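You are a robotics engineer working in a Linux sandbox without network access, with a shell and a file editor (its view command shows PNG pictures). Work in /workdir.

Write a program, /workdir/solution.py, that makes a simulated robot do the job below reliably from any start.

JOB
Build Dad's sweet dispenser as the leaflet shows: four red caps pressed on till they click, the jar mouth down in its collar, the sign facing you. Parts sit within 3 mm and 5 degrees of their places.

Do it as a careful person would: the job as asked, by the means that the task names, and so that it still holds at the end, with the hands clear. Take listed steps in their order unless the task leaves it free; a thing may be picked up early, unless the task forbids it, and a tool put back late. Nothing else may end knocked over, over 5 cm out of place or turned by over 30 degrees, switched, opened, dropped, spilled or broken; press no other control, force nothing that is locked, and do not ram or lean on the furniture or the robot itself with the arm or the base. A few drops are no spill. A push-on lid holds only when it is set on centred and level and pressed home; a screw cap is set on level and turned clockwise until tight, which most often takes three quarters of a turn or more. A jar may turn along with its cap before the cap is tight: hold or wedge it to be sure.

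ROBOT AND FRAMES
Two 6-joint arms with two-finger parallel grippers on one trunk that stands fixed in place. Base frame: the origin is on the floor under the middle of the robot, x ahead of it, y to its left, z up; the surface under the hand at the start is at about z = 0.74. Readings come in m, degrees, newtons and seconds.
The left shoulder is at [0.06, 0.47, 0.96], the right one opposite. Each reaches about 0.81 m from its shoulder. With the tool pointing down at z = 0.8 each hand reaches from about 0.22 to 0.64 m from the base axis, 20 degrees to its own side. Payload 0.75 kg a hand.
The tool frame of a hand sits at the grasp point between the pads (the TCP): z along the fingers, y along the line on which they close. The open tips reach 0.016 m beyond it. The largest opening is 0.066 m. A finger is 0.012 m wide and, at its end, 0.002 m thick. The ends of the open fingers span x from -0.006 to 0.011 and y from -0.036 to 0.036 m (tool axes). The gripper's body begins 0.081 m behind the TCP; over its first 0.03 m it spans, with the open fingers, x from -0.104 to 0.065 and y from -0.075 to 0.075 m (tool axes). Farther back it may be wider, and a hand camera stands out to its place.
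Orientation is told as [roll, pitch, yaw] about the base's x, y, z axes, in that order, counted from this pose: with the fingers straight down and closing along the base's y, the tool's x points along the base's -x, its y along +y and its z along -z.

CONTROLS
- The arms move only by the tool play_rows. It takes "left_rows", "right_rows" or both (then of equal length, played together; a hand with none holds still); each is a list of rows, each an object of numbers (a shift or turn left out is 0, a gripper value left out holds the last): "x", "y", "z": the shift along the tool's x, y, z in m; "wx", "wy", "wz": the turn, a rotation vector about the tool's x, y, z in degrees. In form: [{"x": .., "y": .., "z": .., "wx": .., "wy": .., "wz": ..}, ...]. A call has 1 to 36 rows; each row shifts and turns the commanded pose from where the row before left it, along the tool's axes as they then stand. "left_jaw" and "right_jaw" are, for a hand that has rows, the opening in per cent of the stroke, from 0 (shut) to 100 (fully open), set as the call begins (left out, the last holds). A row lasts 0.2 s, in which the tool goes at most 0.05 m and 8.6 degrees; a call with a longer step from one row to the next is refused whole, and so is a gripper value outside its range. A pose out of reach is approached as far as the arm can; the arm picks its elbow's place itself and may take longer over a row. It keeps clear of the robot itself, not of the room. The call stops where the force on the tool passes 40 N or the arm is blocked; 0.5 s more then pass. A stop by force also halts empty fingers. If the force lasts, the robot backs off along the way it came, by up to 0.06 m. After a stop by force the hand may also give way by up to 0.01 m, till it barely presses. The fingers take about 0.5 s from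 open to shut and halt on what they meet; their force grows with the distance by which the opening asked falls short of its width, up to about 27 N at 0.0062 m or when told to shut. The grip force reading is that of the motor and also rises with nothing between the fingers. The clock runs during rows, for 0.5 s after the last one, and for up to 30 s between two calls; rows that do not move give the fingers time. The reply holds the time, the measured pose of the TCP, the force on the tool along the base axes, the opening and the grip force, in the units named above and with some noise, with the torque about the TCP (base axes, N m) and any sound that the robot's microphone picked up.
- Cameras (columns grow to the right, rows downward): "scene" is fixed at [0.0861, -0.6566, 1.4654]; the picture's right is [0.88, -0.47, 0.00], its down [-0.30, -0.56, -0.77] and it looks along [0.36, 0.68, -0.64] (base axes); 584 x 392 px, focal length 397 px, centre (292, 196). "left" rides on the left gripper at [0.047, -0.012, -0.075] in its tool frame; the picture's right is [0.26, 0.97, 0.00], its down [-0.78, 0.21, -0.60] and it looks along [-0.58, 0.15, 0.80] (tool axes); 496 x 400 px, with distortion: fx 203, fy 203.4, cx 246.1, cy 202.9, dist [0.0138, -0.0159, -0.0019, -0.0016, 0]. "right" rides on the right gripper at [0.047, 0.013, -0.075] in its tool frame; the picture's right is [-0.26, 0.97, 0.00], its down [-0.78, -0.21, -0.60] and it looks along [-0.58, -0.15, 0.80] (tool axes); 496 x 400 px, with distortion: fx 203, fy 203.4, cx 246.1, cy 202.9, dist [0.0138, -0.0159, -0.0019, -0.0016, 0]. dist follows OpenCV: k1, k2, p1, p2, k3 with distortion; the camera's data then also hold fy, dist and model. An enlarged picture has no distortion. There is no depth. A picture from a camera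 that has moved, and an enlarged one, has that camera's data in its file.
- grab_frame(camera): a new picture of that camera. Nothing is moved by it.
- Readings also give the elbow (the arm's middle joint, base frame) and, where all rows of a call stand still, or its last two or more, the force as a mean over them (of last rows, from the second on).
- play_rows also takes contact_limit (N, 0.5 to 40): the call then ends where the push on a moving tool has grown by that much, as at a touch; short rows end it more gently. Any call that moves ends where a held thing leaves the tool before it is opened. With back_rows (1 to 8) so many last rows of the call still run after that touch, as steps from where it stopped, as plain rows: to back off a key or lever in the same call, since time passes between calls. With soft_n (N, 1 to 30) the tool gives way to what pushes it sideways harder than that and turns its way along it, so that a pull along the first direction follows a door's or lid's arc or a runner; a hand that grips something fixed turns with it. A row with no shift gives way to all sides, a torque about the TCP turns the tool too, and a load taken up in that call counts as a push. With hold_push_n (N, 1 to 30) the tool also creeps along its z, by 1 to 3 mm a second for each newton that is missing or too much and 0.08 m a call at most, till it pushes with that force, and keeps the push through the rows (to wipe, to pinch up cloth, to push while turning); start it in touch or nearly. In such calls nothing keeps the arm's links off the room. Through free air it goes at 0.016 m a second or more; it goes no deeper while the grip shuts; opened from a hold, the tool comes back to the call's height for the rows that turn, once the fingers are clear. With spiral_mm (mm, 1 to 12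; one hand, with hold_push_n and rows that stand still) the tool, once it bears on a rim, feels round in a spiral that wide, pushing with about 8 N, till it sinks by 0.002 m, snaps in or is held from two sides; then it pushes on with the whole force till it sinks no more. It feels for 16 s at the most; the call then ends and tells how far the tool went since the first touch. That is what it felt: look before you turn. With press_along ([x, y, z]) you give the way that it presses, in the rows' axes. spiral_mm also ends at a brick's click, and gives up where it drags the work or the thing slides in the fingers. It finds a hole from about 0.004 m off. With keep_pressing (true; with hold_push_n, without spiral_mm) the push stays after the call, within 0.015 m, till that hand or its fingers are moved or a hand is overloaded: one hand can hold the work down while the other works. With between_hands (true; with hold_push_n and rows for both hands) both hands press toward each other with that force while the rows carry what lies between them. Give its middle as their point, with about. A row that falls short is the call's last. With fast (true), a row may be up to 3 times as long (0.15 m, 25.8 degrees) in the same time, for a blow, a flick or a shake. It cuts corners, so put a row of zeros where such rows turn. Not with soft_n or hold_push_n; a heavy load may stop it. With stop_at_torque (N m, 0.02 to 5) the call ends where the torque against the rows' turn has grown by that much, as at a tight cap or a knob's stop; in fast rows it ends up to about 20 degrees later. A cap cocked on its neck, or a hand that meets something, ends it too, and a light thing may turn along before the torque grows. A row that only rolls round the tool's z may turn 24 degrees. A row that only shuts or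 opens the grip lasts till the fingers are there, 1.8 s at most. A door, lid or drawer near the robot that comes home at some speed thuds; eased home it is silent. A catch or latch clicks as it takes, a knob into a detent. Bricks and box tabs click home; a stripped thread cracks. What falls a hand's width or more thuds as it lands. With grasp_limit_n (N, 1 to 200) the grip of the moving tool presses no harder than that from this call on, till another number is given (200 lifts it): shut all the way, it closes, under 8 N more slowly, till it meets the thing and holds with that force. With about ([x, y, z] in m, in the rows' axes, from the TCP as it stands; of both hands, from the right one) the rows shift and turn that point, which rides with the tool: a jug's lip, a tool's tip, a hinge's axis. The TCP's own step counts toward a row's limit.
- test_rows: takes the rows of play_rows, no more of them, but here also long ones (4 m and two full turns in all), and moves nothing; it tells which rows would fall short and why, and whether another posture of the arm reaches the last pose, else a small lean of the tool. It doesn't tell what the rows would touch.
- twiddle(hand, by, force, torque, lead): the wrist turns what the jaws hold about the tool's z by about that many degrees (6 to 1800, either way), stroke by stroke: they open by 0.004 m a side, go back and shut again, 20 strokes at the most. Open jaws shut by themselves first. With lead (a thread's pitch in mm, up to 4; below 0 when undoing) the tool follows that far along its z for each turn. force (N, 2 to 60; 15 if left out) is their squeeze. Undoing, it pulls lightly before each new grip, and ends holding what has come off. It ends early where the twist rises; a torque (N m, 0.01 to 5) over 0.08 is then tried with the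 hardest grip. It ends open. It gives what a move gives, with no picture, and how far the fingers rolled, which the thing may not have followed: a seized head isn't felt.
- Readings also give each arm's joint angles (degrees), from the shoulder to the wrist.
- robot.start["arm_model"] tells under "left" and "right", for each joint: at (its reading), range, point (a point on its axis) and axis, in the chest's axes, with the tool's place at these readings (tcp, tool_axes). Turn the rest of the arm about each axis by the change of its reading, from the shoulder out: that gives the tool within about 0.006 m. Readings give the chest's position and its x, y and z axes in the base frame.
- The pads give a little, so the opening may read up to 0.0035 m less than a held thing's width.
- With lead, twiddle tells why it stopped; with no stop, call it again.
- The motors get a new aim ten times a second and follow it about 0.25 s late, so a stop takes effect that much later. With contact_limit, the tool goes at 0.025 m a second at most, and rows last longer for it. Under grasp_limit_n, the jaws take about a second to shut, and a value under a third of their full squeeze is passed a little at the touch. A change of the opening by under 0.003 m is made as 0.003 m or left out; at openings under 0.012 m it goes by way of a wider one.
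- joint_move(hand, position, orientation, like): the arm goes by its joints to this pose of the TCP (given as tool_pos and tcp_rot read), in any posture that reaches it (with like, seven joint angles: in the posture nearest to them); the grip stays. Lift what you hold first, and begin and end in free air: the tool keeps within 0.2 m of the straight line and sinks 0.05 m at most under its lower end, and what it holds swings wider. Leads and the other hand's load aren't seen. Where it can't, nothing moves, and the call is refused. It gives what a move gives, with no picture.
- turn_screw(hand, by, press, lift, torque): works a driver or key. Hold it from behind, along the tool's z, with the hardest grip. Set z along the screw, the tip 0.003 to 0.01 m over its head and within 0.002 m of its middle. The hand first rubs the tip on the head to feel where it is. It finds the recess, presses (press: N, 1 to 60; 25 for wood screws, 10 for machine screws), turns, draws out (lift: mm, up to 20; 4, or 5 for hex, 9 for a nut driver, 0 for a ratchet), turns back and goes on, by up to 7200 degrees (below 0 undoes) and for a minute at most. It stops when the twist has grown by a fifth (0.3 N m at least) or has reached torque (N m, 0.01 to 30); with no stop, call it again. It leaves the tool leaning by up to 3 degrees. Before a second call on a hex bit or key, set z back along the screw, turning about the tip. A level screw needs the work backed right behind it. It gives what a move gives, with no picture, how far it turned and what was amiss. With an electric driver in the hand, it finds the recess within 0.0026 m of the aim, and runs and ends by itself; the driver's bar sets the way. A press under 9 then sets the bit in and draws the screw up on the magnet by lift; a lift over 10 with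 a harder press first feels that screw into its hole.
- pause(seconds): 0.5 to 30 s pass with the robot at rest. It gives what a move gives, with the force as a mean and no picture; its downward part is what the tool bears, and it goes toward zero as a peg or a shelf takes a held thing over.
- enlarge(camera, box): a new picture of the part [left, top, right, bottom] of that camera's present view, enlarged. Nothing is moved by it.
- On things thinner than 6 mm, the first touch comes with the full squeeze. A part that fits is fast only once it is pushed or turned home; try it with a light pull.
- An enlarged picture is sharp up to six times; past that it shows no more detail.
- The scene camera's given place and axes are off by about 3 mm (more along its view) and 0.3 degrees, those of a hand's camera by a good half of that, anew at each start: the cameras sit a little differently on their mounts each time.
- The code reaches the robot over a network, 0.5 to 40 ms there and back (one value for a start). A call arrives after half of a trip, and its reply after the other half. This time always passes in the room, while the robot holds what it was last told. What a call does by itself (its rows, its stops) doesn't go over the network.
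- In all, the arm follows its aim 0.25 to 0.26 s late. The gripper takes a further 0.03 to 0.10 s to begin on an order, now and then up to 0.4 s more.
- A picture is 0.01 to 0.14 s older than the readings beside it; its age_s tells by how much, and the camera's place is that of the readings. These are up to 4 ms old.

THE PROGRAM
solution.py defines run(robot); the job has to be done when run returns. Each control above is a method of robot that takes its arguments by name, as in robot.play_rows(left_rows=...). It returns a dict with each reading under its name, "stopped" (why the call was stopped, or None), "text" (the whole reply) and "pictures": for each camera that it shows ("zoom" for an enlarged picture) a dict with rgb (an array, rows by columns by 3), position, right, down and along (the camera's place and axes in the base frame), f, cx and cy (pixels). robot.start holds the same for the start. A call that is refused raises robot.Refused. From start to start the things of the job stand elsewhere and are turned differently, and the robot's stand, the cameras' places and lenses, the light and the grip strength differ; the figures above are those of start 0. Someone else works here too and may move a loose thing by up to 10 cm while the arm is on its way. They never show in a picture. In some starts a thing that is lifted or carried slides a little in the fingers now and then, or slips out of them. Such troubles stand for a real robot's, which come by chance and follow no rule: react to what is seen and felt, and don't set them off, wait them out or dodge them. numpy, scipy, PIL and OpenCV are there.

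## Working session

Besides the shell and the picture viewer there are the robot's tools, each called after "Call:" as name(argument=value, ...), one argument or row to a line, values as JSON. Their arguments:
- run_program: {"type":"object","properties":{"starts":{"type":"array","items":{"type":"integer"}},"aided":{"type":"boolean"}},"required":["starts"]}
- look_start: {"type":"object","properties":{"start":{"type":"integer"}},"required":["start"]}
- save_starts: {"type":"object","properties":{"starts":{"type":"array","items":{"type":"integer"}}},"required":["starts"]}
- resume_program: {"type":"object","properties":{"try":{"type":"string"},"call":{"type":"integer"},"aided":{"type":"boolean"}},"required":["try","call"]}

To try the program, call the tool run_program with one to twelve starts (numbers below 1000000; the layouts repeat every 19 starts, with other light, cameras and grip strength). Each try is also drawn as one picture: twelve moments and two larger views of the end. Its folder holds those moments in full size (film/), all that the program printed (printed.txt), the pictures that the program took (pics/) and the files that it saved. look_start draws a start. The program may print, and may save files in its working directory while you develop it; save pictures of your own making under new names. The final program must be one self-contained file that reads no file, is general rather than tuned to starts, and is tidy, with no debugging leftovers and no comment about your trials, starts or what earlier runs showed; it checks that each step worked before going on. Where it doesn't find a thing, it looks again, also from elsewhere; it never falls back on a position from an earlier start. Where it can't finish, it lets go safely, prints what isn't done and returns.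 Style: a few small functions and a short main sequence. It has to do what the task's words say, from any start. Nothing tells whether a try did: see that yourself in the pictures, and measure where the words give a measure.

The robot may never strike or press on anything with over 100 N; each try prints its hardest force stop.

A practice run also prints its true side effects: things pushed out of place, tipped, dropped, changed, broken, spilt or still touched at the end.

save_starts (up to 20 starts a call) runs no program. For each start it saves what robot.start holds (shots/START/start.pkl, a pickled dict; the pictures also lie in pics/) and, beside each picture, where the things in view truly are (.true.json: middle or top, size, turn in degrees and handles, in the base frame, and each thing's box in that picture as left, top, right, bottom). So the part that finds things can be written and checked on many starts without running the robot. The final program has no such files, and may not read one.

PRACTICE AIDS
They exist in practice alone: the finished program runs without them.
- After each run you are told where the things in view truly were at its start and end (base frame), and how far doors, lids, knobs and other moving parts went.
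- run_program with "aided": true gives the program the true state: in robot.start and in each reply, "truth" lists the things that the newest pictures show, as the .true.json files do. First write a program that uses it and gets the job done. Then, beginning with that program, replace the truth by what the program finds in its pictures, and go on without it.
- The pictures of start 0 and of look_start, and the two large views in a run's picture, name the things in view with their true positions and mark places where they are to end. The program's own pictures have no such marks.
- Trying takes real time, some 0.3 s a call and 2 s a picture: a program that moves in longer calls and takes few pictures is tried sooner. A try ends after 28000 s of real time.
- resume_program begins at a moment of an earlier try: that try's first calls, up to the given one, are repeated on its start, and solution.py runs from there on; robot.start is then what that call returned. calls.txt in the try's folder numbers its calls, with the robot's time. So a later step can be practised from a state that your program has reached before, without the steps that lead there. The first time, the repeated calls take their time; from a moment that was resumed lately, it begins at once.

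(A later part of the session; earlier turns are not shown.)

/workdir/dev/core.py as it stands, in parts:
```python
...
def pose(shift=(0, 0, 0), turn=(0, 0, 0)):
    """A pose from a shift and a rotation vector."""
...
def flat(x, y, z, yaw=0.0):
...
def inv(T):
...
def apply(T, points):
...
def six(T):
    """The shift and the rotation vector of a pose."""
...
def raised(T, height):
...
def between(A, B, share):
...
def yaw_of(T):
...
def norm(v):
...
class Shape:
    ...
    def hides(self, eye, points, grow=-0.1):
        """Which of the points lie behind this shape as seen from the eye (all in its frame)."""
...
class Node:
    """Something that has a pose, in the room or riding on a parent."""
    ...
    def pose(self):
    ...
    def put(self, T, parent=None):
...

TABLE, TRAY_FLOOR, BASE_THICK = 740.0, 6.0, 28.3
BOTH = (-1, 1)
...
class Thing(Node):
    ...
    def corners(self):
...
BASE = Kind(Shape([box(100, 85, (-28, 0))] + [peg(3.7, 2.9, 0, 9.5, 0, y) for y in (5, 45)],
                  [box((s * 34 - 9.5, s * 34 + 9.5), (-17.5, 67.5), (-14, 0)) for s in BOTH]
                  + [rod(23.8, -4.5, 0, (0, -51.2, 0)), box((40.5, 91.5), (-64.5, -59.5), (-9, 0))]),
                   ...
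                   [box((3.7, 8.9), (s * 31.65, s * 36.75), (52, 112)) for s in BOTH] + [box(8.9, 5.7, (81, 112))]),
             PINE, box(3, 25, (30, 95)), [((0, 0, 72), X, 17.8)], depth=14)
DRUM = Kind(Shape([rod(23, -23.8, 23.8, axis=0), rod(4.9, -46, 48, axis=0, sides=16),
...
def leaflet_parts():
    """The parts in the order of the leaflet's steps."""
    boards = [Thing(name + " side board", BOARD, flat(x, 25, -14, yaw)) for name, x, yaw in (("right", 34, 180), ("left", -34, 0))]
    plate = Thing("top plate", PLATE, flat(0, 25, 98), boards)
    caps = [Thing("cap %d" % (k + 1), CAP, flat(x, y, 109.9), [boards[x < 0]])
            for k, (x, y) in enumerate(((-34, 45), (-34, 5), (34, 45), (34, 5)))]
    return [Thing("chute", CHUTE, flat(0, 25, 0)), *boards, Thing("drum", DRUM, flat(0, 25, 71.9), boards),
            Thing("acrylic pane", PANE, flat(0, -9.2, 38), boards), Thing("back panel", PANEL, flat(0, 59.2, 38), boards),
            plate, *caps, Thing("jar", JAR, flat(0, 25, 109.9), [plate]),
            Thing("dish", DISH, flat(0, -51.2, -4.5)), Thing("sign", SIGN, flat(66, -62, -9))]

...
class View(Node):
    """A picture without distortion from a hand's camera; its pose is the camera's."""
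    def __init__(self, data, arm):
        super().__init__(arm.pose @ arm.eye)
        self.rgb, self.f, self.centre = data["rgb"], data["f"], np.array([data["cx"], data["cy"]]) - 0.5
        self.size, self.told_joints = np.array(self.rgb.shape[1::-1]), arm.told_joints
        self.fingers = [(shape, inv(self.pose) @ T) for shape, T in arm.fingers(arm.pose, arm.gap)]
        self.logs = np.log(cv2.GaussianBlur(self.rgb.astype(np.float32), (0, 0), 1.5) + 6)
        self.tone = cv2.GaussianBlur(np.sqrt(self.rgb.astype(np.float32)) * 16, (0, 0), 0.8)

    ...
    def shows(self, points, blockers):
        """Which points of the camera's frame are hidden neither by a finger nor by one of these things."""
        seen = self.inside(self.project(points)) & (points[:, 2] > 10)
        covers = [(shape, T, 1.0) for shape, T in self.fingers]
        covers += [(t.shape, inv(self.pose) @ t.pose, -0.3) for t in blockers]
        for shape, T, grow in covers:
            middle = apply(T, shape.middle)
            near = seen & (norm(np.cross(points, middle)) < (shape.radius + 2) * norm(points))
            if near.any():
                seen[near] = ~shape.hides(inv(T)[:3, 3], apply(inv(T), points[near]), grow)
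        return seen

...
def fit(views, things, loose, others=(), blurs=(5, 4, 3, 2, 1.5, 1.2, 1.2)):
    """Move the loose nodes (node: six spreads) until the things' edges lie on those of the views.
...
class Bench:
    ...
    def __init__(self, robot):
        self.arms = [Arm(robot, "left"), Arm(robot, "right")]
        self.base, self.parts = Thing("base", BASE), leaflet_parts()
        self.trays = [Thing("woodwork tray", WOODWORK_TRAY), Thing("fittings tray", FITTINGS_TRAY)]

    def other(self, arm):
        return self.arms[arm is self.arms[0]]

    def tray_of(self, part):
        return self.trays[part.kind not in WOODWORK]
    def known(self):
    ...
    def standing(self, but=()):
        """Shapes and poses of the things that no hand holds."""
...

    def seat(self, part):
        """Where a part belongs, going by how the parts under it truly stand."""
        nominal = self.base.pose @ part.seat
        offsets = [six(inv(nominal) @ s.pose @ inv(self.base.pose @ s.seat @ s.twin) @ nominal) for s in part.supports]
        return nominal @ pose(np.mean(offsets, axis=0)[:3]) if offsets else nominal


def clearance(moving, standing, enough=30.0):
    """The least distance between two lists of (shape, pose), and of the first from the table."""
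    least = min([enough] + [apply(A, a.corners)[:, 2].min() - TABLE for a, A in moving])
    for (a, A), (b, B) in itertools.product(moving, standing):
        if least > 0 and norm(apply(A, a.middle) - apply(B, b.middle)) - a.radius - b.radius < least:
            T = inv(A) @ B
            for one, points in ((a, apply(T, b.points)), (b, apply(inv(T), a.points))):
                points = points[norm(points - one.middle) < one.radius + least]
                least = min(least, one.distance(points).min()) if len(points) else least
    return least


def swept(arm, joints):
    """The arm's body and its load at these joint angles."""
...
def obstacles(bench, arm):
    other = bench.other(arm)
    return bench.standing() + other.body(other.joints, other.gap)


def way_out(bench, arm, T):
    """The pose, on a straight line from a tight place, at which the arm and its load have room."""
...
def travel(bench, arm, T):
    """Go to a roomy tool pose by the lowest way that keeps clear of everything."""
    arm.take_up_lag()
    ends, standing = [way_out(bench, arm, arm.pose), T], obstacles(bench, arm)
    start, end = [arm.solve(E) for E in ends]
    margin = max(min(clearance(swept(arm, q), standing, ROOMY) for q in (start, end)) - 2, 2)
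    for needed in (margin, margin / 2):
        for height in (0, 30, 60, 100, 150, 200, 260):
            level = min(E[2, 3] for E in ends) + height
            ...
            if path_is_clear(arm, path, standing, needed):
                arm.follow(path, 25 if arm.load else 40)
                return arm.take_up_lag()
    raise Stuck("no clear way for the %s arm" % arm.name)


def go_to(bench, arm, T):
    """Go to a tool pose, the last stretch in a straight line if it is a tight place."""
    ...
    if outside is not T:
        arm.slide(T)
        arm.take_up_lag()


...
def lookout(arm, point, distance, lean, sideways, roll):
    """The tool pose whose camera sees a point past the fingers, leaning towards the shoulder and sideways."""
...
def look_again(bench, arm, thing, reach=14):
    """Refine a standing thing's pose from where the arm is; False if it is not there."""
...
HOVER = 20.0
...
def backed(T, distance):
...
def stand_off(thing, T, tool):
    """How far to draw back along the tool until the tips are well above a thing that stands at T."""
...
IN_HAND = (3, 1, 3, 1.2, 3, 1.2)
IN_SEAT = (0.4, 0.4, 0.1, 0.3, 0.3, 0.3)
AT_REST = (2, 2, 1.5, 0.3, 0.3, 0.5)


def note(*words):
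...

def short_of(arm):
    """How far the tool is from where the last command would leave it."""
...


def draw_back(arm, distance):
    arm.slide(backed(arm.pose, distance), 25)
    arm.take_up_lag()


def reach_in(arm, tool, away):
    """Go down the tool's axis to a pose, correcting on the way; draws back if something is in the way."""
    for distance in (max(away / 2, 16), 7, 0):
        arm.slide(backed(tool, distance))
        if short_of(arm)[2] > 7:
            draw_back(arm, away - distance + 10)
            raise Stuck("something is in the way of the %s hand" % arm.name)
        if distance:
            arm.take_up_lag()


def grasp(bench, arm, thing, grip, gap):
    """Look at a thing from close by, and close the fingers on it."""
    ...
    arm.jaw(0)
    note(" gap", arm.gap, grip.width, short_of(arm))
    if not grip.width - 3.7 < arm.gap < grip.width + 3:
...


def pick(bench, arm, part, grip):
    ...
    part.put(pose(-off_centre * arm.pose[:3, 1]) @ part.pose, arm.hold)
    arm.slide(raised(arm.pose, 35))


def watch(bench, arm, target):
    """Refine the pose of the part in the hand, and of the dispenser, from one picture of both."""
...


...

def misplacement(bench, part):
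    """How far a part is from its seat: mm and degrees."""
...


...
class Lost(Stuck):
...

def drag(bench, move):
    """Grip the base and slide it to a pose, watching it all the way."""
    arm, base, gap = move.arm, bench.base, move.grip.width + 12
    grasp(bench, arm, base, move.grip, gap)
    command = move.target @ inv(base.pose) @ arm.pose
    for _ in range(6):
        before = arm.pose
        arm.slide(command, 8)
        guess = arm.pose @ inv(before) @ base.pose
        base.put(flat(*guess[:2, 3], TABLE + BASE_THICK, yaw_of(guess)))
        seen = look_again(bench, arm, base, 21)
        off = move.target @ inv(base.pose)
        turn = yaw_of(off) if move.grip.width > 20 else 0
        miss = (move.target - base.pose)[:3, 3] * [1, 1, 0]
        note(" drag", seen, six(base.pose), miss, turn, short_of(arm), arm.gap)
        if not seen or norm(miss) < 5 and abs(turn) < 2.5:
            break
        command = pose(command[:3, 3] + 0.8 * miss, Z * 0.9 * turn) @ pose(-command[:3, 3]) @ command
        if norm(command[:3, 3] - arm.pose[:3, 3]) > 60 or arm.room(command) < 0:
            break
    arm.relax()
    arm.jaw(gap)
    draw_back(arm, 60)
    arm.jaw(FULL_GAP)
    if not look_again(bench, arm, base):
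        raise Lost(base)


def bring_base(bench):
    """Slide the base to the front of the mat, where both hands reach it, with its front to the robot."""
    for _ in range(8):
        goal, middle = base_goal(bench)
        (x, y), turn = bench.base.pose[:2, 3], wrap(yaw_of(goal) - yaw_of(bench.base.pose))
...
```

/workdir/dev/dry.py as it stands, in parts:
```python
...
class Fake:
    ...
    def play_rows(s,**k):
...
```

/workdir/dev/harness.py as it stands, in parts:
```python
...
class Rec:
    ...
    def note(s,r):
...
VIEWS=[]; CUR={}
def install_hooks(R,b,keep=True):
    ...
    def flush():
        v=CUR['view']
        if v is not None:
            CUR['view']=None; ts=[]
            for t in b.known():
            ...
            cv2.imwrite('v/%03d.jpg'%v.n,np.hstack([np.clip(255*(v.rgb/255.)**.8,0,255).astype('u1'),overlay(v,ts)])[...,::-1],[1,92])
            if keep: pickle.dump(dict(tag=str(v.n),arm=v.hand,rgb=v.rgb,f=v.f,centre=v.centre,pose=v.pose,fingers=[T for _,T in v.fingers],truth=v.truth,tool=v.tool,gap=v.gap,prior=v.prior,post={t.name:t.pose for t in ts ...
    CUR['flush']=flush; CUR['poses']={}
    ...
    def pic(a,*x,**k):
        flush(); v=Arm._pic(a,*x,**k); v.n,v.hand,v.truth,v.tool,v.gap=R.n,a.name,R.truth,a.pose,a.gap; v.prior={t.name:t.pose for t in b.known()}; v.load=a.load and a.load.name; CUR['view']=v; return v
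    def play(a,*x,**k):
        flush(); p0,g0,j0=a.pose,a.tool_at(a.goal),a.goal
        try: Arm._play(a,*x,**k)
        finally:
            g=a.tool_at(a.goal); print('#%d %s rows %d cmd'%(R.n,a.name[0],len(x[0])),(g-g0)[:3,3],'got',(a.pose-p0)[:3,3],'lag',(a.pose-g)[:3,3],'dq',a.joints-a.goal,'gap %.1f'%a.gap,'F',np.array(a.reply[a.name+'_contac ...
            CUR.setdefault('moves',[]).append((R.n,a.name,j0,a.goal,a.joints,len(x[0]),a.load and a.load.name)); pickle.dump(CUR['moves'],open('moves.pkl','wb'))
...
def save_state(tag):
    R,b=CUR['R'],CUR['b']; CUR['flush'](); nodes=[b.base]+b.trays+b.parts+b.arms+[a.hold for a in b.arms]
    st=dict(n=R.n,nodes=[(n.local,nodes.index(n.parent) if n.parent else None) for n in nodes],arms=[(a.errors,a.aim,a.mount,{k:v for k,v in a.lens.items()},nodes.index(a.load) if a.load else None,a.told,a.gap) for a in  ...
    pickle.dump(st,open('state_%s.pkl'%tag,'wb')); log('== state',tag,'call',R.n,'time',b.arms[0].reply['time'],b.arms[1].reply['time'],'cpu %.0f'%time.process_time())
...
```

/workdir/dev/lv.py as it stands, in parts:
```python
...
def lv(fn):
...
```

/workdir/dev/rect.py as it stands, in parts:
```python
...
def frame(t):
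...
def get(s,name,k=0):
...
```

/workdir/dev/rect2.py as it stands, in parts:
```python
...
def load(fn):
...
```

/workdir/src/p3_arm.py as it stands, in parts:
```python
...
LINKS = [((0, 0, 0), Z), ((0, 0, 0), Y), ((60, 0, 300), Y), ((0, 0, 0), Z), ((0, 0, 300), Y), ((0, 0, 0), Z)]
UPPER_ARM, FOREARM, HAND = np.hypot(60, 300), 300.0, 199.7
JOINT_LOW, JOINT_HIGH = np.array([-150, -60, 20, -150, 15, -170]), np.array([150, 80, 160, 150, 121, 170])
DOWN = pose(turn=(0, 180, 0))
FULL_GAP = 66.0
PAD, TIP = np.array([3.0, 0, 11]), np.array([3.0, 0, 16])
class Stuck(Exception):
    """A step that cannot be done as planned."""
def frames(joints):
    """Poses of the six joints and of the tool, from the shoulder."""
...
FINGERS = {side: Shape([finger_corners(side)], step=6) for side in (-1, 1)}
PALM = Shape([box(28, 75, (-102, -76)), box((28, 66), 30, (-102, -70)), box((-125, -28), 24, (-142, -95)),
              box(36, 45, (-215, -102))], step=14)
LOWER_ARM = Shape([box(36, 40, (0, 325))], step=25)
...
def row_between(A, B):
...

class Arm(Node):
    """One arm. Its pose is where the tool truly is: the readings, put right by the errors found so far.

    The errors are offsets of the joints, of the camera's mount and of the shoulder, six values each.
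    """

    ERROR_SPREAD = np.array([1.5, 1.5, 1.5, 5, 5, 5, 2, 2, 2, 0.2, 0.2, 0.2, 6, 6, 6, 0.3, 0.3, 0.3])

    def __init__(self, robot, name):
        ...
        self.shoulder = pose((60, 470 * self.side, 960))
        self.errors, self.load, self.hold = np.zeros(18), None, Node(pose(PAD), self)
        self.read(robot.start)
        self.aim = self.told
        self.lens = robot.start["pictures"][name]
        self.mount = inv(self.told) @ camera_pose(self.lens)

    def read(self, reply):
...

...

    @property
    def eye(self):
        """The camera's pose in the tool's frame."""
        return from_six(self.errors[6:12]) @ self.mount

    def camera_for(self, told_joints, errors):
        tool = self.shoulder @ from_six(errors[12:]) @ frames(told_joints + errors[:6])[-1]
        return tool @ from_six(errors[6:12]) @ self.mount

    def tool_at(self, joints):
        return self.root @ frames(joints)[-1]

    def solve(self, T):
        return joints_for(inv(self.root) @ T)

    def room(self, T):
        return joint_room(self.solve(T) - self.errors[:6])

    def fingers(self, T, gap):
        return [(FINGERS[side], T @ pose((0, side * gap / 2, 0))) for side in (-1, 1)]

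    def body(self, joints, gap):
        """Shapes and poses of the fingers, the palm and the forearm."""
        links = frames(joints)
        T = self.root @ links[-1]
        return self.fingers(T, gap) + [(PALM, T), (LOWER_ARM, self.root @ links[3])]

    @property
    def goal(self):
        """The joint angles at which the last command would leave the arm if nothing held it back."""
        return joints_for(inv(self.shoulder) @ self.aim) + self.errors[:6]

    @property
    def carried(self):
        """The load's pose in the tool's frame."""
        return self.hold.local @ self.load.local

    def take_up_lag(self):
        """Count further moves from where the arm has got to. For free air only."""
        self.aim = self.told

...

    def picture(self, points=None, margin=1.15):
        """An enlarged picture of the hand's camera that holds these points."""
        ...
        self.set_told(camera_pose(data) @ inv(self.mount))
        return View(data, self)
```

View /tmp/m.png

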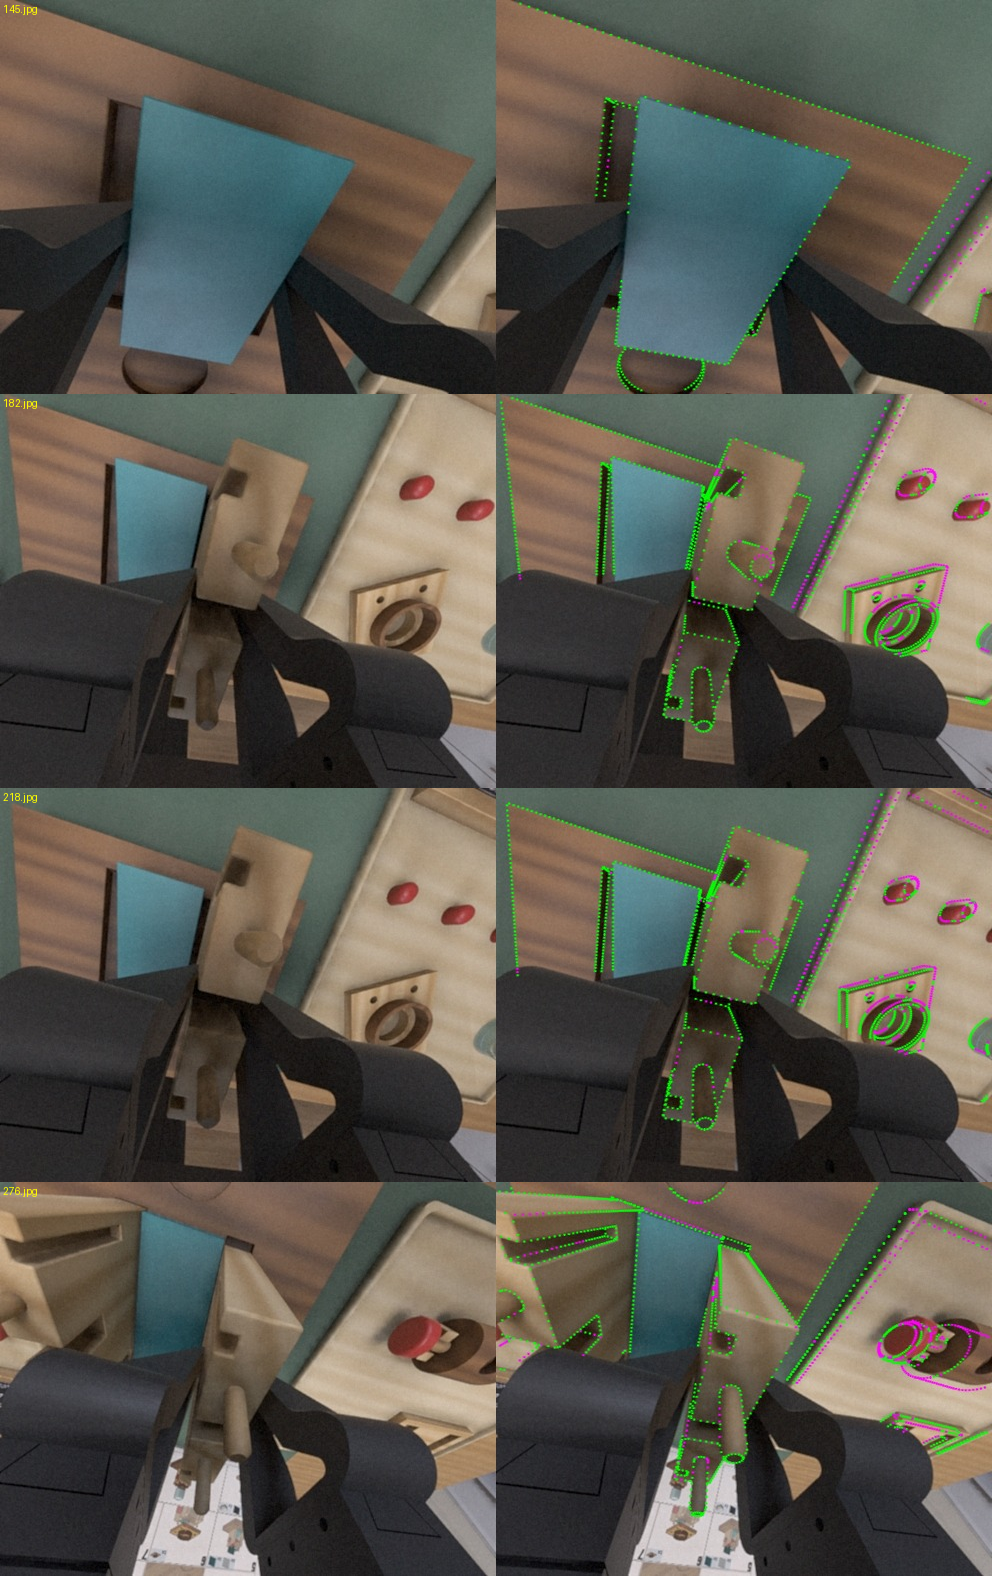

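```bash
cd /workdir
python3 - <<'E'
s=open('src/p2_kit.py').read()
s=s.replace("740.0, 6.0, 28.3","740.0, 6.0, 30.0").replace("(-17.5, 67.5), (-14, 0))","(-17.5, 67.5), (-12, 0))")
s=s.replace("X, 17.8)], depth=14)","X, 17.8)], depth=12)").replace("flat(x, 25, -14, yaw)","flat(x, 25, -12, yaw)")
s=s.replace("flat(0, 25, 98)","flat(0, 25, 100)").replace("109.9","111.9").replace("71.9","73.9").replace("flat(0, -9.2, 38)","flat(0, -9.2, 40)").replace("flat(0, 59.2, 38)","flat(0, 59.2, 40)")
open('src/p2_kit.py','w').write(s)

s=open('src/p3_arm.py').read()
s=s.replace("np.array([-150, -60, 20, -150, 15, -170])","np.array([-150, -60, 33, -150, 15, -170])")
s=s.replace("DOWN = pose","PLAY = np.array([0.28, 0.56, 0.36, 0, 0, 0.2])\nSTIFFNESS = np.array([43, 265, 227, 10, 37, 10.4]) * 1000 * np.pi / 180\nDOWN = pose")
s=s.replace('''    The errors are offsets of the joints, of the camera's mount and of the shoulder, six values each.
''','''    The errors are offsets of the joints, of the camera's mount and of the shoulder, six values each.
    A joint trails its command by its droop, and by its play to the side from which it came.
''')
s=s.replace('''        self.aim = self.told
        self.lens''','''        self.command, self.droop, self.heading = self.told_joints, np.zeros(6), np.zeros(6)
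        self.goal = self.told_joints
        self.lens''')
old=s[s.index("    @property\n    def goal(self):"):s.index("    def picture(self")]
new='''    @property
    def carried(self):
        """The load's pose in the tool's frame."""
        return self.hold.local @ self.load.local

    @property
    def bound_for(self):
        """The pose at which the last command would leave the tool if nothing held it back."""
        return self.tool_at(self.goal + self.errors[:6])

    def jacobian(self, point):
        """How a point on the tool shifts, and the tool turns, for each degree of each joint."""
        links = [self.root @ T for T in frames(self.joints)]
        axes = [(T[:3, :3] @ axis, T[:3, 3]) for T, (_, axis) in zip(links, LINKS)]
        return np.array([np.r_[np.radians(np.cross(axis, point - at)), axis] for axis, at in axes]).T

    def play(self, commands, **options):
        """Send the arm through these commanded joint angles, one set a row."""
        for first in range(0, len(commands), 36):
            poses = [frames(q)[-1] for q in [self.command] + commands[first:first + 36]]
            rows = [row_between(a, b) for a, b in zip(poses, poses[1:])]
            self.read(self.robot.play_rows(**{self.name + "_rows": rows}, **options))
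            self.command = commands[first:first + 36][-1]
            if self.reply["stopped"]:
                self.command, self.goal, self.heading = self.told_joints + self.droop, self.told_joints, np.zeros(6)
                raise Stuck("the %s arm was stopped: %s" % (self.name, self.reply["stopped"]))

    def follow(self, path, pace, free=True):
        """Go through a list of joint vectors, at most pace mm a row. In free air, learn the droop from the end."""
        commands, start, heading = [self.command], self.goal, np.zeros(6)
        for end in (q - self.errors[:6] for q in path):
            moves = np.abs(end - self.goal) > 0.03
            heading = np.where(moves, np.sign(end - self.goal), heading)
            lead = np.where(moves, self.droop + PLAY * heading, commands[-1] - self.goal)
            commands += [self.goal + lead] if len(commands) == 1 else []
            commands += in_steps(commands[-1], end + lead, pace)
            self.goal = end
        self.play(commands[1:] + commands[-1:] * (4 if pace > 20 else 2))
        self.heading = heading
        if free:
            self.learn_droop(1.0 if np.abs(self.goal - start).max() > 3 else 0.6)

    def learn_droop(self, share=1.0):
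        """Count further moves from where the arm has got to. For free air only."""
        lag = self.command - self.told_joints
        likely = np.where(self.heading != 0, lag - PLAY * self.heading, np.clip(self.droop, lag - PLAY, lag + PLAY))
        self.droop = self.droop + share * (likely - self.droop)
        excess = self.droop - np.clip(self.droop, -2.5, 2.5)
        self.command, self.droop = self.command - excess, self.droop - excess
        self.goal = np.where(PLAY > 0, self.told_joints, self.command - self.droop)

    def slide(self, T, pace=15.0, free=True):
        """Go straight to a tool pose."""
        start = self.bound_for
        step = six(inv(start) @ T)
        count = int(max(norm(step[:3]) / 15, norm(step[3:]) / 6)) + 1
        self.follow([self.solve(between(start, T, (k + 1) / count)) for k in range(count)], pace, free)

    def nudge(self, point, shift, yaw, free=True):
        """Shift a point on the tool and turn it by a little, leaving the waist and the elbow at rest."""
        used, J = [1, 3, 4, 5], self.jacobian(point)[[0, 1, 2, 5]]
        end = self.goal.copy()
        end[used] = self.told_joints[used] + np.linalg.solve(J[:, used], np.r_[shift, yaw])
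        self.follow([end + self.errors[:6]], 6, free)

    def relax(self):
        """Stop pressing on whatever holds the arm back."""
        self.play(in_steps(self.command, self.told_joints + self.droop, 15) + [self.told_joints + self.droop] * 2)
        self.goal, self.heading = self.told_joints, np.zeros(6)

    def jaw(self, gap):
        self.play([self.command] * 3, **{self.name + "_jaw": float(np.clip(100 * gap / FULL_GAP, 0, 100))})

'''
s=s.replace(old,new)
s=s.replace('''class Arm(Node):''','''def in_steps(start, end, pace):
    """Joint vectors from after start to end, with the tool going at most pace mm from one to the next."""
    count, excess = 0, 2
    while excess > 1:
        count = int(count * excess) + 1
        path = [start + (end - start) * k / count for k in range(count + 1)]
        poses = [frames(q)[-1] for q in path]
        steps = np.array([six(inv(A) @ B) for A, B in zip(poses, poses[1:])])
        excess = max(norm(steps[:, :3]).max() / pace, norm(steps[:, 3:]).max() / min(8.2, pace / 2.5))
    return path[1:]


class Arm(Node):''')
s=s.replace("        return View(data, self)","        return View(data, self)")
s=s.replace("self.errors, self.load, self.hold = np.zeros(18), None, Node(pose(PAD), self)","self.errors, self.load, self.hold, self.other = np.zeros(18), None, Node(pose(PAD), self), None")
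open('src/p3_arm.py','w').write(s)

s=open('src/p4_see.py').read()
s=s.replace('''        self.fingers = [(shape, inv(self.pose) @ T) for shape, T in arm.fingers(arm.pose, arm.gap)]
''','''        self.fingers = [(shape, inv(self.pose) @ T) for shape, T in arm.fingers(arm.pose, arm.gap)]
        self.other_arm = [(shape, inv(self.pose) @ T) for shape, T in arm.other.body(arm.other.joints, arm.other.gap)]
''')
s=s.replace("covers = [(shape, T, 1.0) for shape, T in self.fingers]","covers = [(shape, T, 1.0) for shape, T in self.fingers] + [(shape, T, 2.5) for shape, T in self.other_arm]")
open('src/p4_see.py','w').write(s)

s=open('src/p5_plan.py').read()
s=s.replace('''        self.base, self.parts = Thing''','''        self.arms[0].other, self.arms[1].other = self.arms[::-1]
        self.base, self.parts = Thing''')
s=s.replace('''    def other(self, arm):
        return self.arms[arm is self.arms[0]]

''','')
s=s.replace('''    other = bench.other(arm)
    return bench.standing() + other.body(other.joints, other.gap)''','''    return bench.standing() + swept(arm.other, arm.other.joints)''')
s=s.replace("bench.other(arm)","arm.other")
s=s.replace('''    arm.take_up_lag()
    ends, standing''','''    ends, standing''')
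s=s.replace('''                arm.follow(path, 25 if arm.load else 40)
                return arm.take_up_lag()''','''                return arm.follow(path, 25 if arm.load else 40)''')
s=s.replace('''        arm.slide(T)
        arm.take_up_lag()''','''        arm.slide(T)''')
old=s[s.index("    def seat(self, part):"):s.index("def clearance(")]
new='''    def seat(self, part):
        """Where a part belongs, going by how the parts under it truly stand."""
        ideal, real = [], []
        for s in part.supports:
            rim = np.r_[s.seat[0, 3], part.seat[1, 3], part.seat[2, 3] + part.kind.depth]
            ideal.append(rim)
            real.append(apply(inv(self.base.pose) @ s.pose @ inv(s.seat @ s.twin), rim))
        shift = np.mean(real, axis=0) - np.mean(ideal, axis=0) if real else (0, 0, 0)
        yaw = np.degrees((real[0] - real[1])[1] / (ideal[0] - ideal[1])[0]) if len(real) == 2 else 0
        return self.base.pose @ pose(shift) @ part.seat @ pose(turn=Z * yaw)


'''
s=s.replace(old,new)
open('src/p5_plan.py','w').write(s)

s=open('src/p7_job.py').read()
s=s.replace("bench.other(arm)","arm.other")
old=s[s.index("def short_of(arm):"):s.index("def grasp(")]
new='''def draw_back(arm, distance):
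    arm.slide(backed(arm.pose, distance), 25)


def reach_in(arm, tool, away):
    """Go down the tool's axis to a pose, correcting on the way; draws back if something is in the way."""
    for distance in (max(away / 2, 16), 7, 0, 0):
        if norm(six(inv(backed(tool, distance)) @ arm.pose)[:3]) > 1.3:
            arm.slide(backed(tool, distance), free=False)
            if (arm.pose - arm.bound_for)[2, 3] > 6:
                draw_back(arm, away - distance + 10)
                raise Stuck("something is in the way of the %s hand" % arm.name)
            arm.learn_droop(0.6)


'''
s=s.replace(old,new)
s=s.replace('note(" gap", arm.gap, grip.width, short_of(arm))','note(" gap", arm.gap, grip.width, (arm.pose - arm.bound_for)[:3, 3])')
s=s.replace('''    arm.slide(raised(arm.pose, 35))
''','''    arm.goal = arm.told_joints
    arm.slide(raised(arm.pose, 35), 8)
''')
old=s[s.index("def watch(bench"):s.index("def misplacement(")]
new='''def post_watcher(bench, arm, target):
    """Bring the other hand to where its camera sees the held part go into its seat; False if it can't."""
    part, watcher, tool = arm.load, arm.other, target @ inv(arm.carried)
    point = apply(target, Z * part.kind.depth)
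    busy = bench.standing() + [b for T in (tool, backed(tool, 90), arm.pose) for b in arm.body(arm.solve(T), FULL_GAP)]
    covers = [(t.shape, t.pose) for t in bench.built() if not t.kind.clear] + arm.body(arm.solve(tool), arm.gap)
    foot = apply(raised(target, part.kind.depth + 4), part.shape.points[part.shape.points[:, 2] < part.shape.corners[:, 2].min() + 9])
    options = []
    for lean, sideways in itertools.product((35, 50, 62), (-40, -20, 0, 20, 40)):
        T = lookout(watcher, point, 230, lean, sideways, 0)
        if watcher.room(T) > 5:
            eye = (T @ watcher.eye)[:3, 3]
            hidden = np.any([shape.hides(apply(inv(P), eye), apply(inv(P), foot)) for shape, P in covers], axis=0)
            options.append((hidden.mean() + abs(sideways) / 400 + abs(lean - 50) / 200, T))
    for _, T in sorted(options, key=lambda option: option[0]):
        if clearance(watcher.body(watcher.solve(T), watcher.gap), busy, 35) >= 35:
            travel(bench, watcher, T)
            return True
    return False


def watch(bench, arm, target, watched):
    """Refine the pose of the part in the hand, and of the dispenser, from pictures of both."""
    part, built = arm.load, bench.built()
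    points = np.vstack([part.corners, apply(target, part.shape.corners + 15 * np.sign(part.shape.corners) * [1, 1, 0])])
    views = [a.picture(points) for a in [arm, arm.other][:1 + watched]]
    loose = {arm.hold: IN_HAND, bench.base: AT_REST, **{s: IN_SEAT for s in part.supports}}
    before = part.pose, bench.base.pose
    if watched:
        fit(views[1:], built, {views[1]: ASKEW}, bench.known(), (12, 9, 7, 5, 4, 3))
        loose[views[1]] = ASKEW
    agreement = fit(views, [part] + built, loose, bench.known())
    note(" watch", np.array(list(agreement.values())) * 10, six(inv(before[0]) @ part.pose), six(inv(before[1]) @ bench.base.pose))
    return agreement


def offset(arm, target):
    """Where the held part is, seen from its target."""
    return six(inv(target) @ arm.load.pose)


def lower(arm, target, height, free=True):
    """Bring the held part to a height over its target; gives the height that it gets to."""
    arm.slide(raised(target, height) @ inv(arm.carried), 8, free)
    note("  lower %.1f" % height, offset(arm, target))
    return offset(arm, target)[2]


def edge_down(arm, target, height, free=True):
    """As lower, for the last few mm, with the joints that follow small commands well."""
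    point = arm.load.pose[:3, 3]
    arm.nudge(point, raised(target, height)[:3, 3] - point, -offset(arm, target)[5], free)
    note("  edge %.1f" % height, offset(arm, target))
    return offset(arm, target)[2]


def enter(arm, target, rim):
    """Line the held part up just over the rim of its seat and lower it; whether it has gone in."""
    edge_down(arm, target, rim + 5)
    edge_down(arm, target, rim + 2.5)
    for _ in range(3):
        if norm(offset(arm, target)[:2]) > 0.8:
            edge_down(arm, target, min(offset(arm, target)[2] - 0.4, rim + 2))
    return edge_down(arm, target, rim - 4.5, False) < rim - 2


def push_home(arm, target):
    """Lower a part that has entered its seat to the bottom; whether it gets there."""
    height = offset(arm, target)[2]
    for beyond in (4, 9, 15):
        while True:
            before, height = height, lower(arm, target, max(height - 12, 0) - beyond, False)
            if height < 1.5 or before - height < 2:
                break
        if height < 1.5:
            return True
    return False


def insert(bench, arm, part, twin):
    """Line the held part up over its seat and lower it in; where it lands on the rim, lift it and try again."""
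    rim = part.kind.depth
    travel(bench, arm, way_out(bench, arm, raised(bench.seat(part) @ twin, rim + HOVER) @ inv(arm.carried)))
    watched = post_watcher(bench, arm, bench.seat(part) @ twin)
    watch(bench, arm, bench.seat(part) @ twin, watched)
    lower(arm, bench.seat(part) @ twin, rim + 14)
    for attempt in range(16):
        lower(arm, bench.seat(part) @ twin, rim + 8)
        if attempt % 2 == 0:
            watch(bench, arm, bench.seat(part) @ twin, watched)
        target = bench.seat(part) @ twin
        if enter(arm, target, rim) and push_home(arm, target):
            return
    raise Stuck("the %s does not go in" % part.name)


def set_down(bench, arm, target):
    """Put the held part down on a free spot."""
    go_to(bench, arm, raised(target, HOVER) @ inv(arm.carried))
    watch(bench, arm, target, False)
    for height in (10, 4, -3):
        lower(arm, target, height, height > 0)


def release(bench, arm, slack, parent):
    """Let go of the part where it is, and draw back."""
    part = arm.load
    arm.relax()
    part.put(part.pose, parent)
    arm.load = None
    arm.jaw(arm.gap + slack)
    arm.goal = arm.told_joints
    draw_back(arm, stand_off(part, part.pose, arm.pose))


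'''
s=s.replace(old,new)
s=s.replace("AT_REST = (2, 2, 1.5, 0.3, 0.3, 0.5)\n","AT_REST = (2, 2, 1.5, 0.3, 0.3, 0.5)\nASKEW = (3, 3, 3, 0.5, 0.5, 0.5)\n")
old=s[s.index("def drag(bench, move):"):s.index("def bring_base(")]
new='''def drag(bench, move):
    """Grip the base and slide it to a pose in short steps; the command runs ahead by as much as the arm trails."""
    arm, base, gap, turns = move.arm, bench.base, move.grip.width + 12, move.grip.width > 20
    grasp(bench, arm, base, move.grip, gap)
    start, command = base.pose, arm.pose
    count = int(max(norm((move.target - start)[:2, 3]) / 20, abs(yaw_of(inv(start) @ move.target)) / 12)) + 1
    for k in range(1, count + 6):
        before, way = arm.pose, between(start, move.target, min(k / count, 1))
        miss, turn = (way - base.pose)[:3, 3] * [1, 1, 0], turns * yaw_of(inv(base.pose) @ way)
        if k > count and norm(miss) < 5 and abs(turn) < 2.5:
            break
        about = base.pose[:3, 3] + (command - arm.pose)[:3, 3]
        command = pose(about + 0.8 * miss, Z * 0.8 * turn) @ pose(-about) @ command
        if norm((command - arm.pose)[:3, 3]) > 100 or arm.room(command) < -6:
            break
        arm.slide(command, 8, False)
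        guess = arm.pose @ inv(before) @ base.pose
        base.put(flat(*guess[:2, 3], base.pose[2, 3], yaw_of(guess)))
        seen = k % 2 or look_again(bench, arm, base, 21)
        note(" drag", seen, six(base.pose), miss, turn, (arm.pose - command)[:3, 3], arm.gap)
        if not seen:
            break
    arm.relax()
    arm.jaw(gap)
    arm.goal = arm.told_joints
    draw_back(arm, 60)
    arm.jaw(FULL_GAP)
    if not look_again(bench, arm, base, 21):
        raise Lost(base)


'''
s=s.replace(old,new)
open('src/p7_job.py','w').write(s)

s=open('dev/harness.py').read()
s=s.replace("p0,g0,j0=a.pose,a.tool_at(a.goal),a.goal","p0=a.pose")
old=s[s.index("            g=a.tool_at(a.goal); print("):s.index("        extra=")]
s=s.replace(old,'''            g=a.bound_for; print('#%d %s rows %d want'%(R.n,a.name[0],len(x[0])),(g-p0)[:3,3],'miss',(a.pose-g)[:3,3],'dq',a.told_joints-a.goal,'droop',a.droop,'gap %.1f'%a.gap,'F',np.array(a.reply[a.name+'_contact_force']),k or '',file=open('moves.txt','a'))
''')
s=s.replace("a.errors,a.aim,a.mount","a.errors,(a.command,a.droop,a.goal,a.heading),a.mount").replace("a.errors,(a.command,a.droop,a.goal,a.heading),a.mount,a.lens,a.load,a.gap=e,aim","a.errors,(a.command,a.droop,a.goal,a.heading),a.mount,a.lens,a.load,a.gap=e,aim")
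# keep all views until the next move so that overlays show the joint fit
s=s.replace('''        v=CUR['view']
        if v is not None:
            CUR['view']=None; ts=[]''','''        while VIEWS:
            v=VIEWS.pop(); ts=[]''').replace("        flush(); v=Arm._pic(","        v=Arm._pic(").replace("CUR['view']=v; return v","VIEWS.append(v); return v")
s=s.replace("fingers=[T for _,T in v.fingers],","fingers=[T for _,T in v.fingers],other=[T for _,T in v.other_arm],")
open('dev/harness.py','w').write(s)
s=open('dev/lv.py').read()
s=s.replace("    v.logs=","    v.other_arm=list(zip([FINGERS[-1],FINGERS[1],PALM,LOWER_ARM],o.get('other',[])))\n    v.logs=")
open('dev/lv.py','w').write(s)
s=open('dev/plantest.py').read(); open('dev/plantest.py','w').write(s)
E
sed -i 's/768.3/770/' dev/truthy.py dev/dry.py dev/drysol.py; python3 build.py; grep -n "take_up_lag\|\.aim\|short_of" dev/core.py; python3 /tmp/dbg.py 5 6 2>&1 | tail -20
```

```text
1507 lines
5 chute the chute does not go in
6 chute something is in the way of the left hand
```

```bash
cd /workdir && ls . src dev runs && wc -l src/*
```

```text
.:
build.py
dev
mont.py
pics
runs
shots
solution.py
src
start0

dev:
__pycache__
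camdata.py
camfit.py
camfit2.py
core.py
dry.py
dry2.py
drysol.py
errfit.py
findtest.py
fitdims.py
fitfinger.py
fitpar.py
geo.py
harness.py
ikfit.py
ikfit2.py
kin.py
lv.py
models0.py
plantest.py
plot.py
rect.py
rect2.py
sysid.py
truthy.py
util.py

runs:
002_start1
003_start11
004_start11
004_start12
005_start1
006_start1
006_start10
006_start13
006_start15
006_start3
007_start7
008_start7
009_start7
010_start7
011_start7
012_start12
012_start16
013_start7
014_start1
014_start9
015_start1
015_start9
016_start1
017_start0
017_start10
017_start14
017_start25
017_start26
017_start5
018_start0
018_start10
018_start14
018_start5
019_start5
020_start1
021_start1
022_start1
023_start1

src:
p1_geo.py
p2_kit.py
p3_arm.py
p4_see.py
p5_plan.py
p6_grip.py
p7_job.py
  217 src/p1_geo.py
  118 src/p2_kit.py
  225 src/p3_arm.py
  178 src/p4_see.py
  336 src/p5_plan.py
  154 src/p6_grip.py
  279 src/p7_job.py
 1507 total
```

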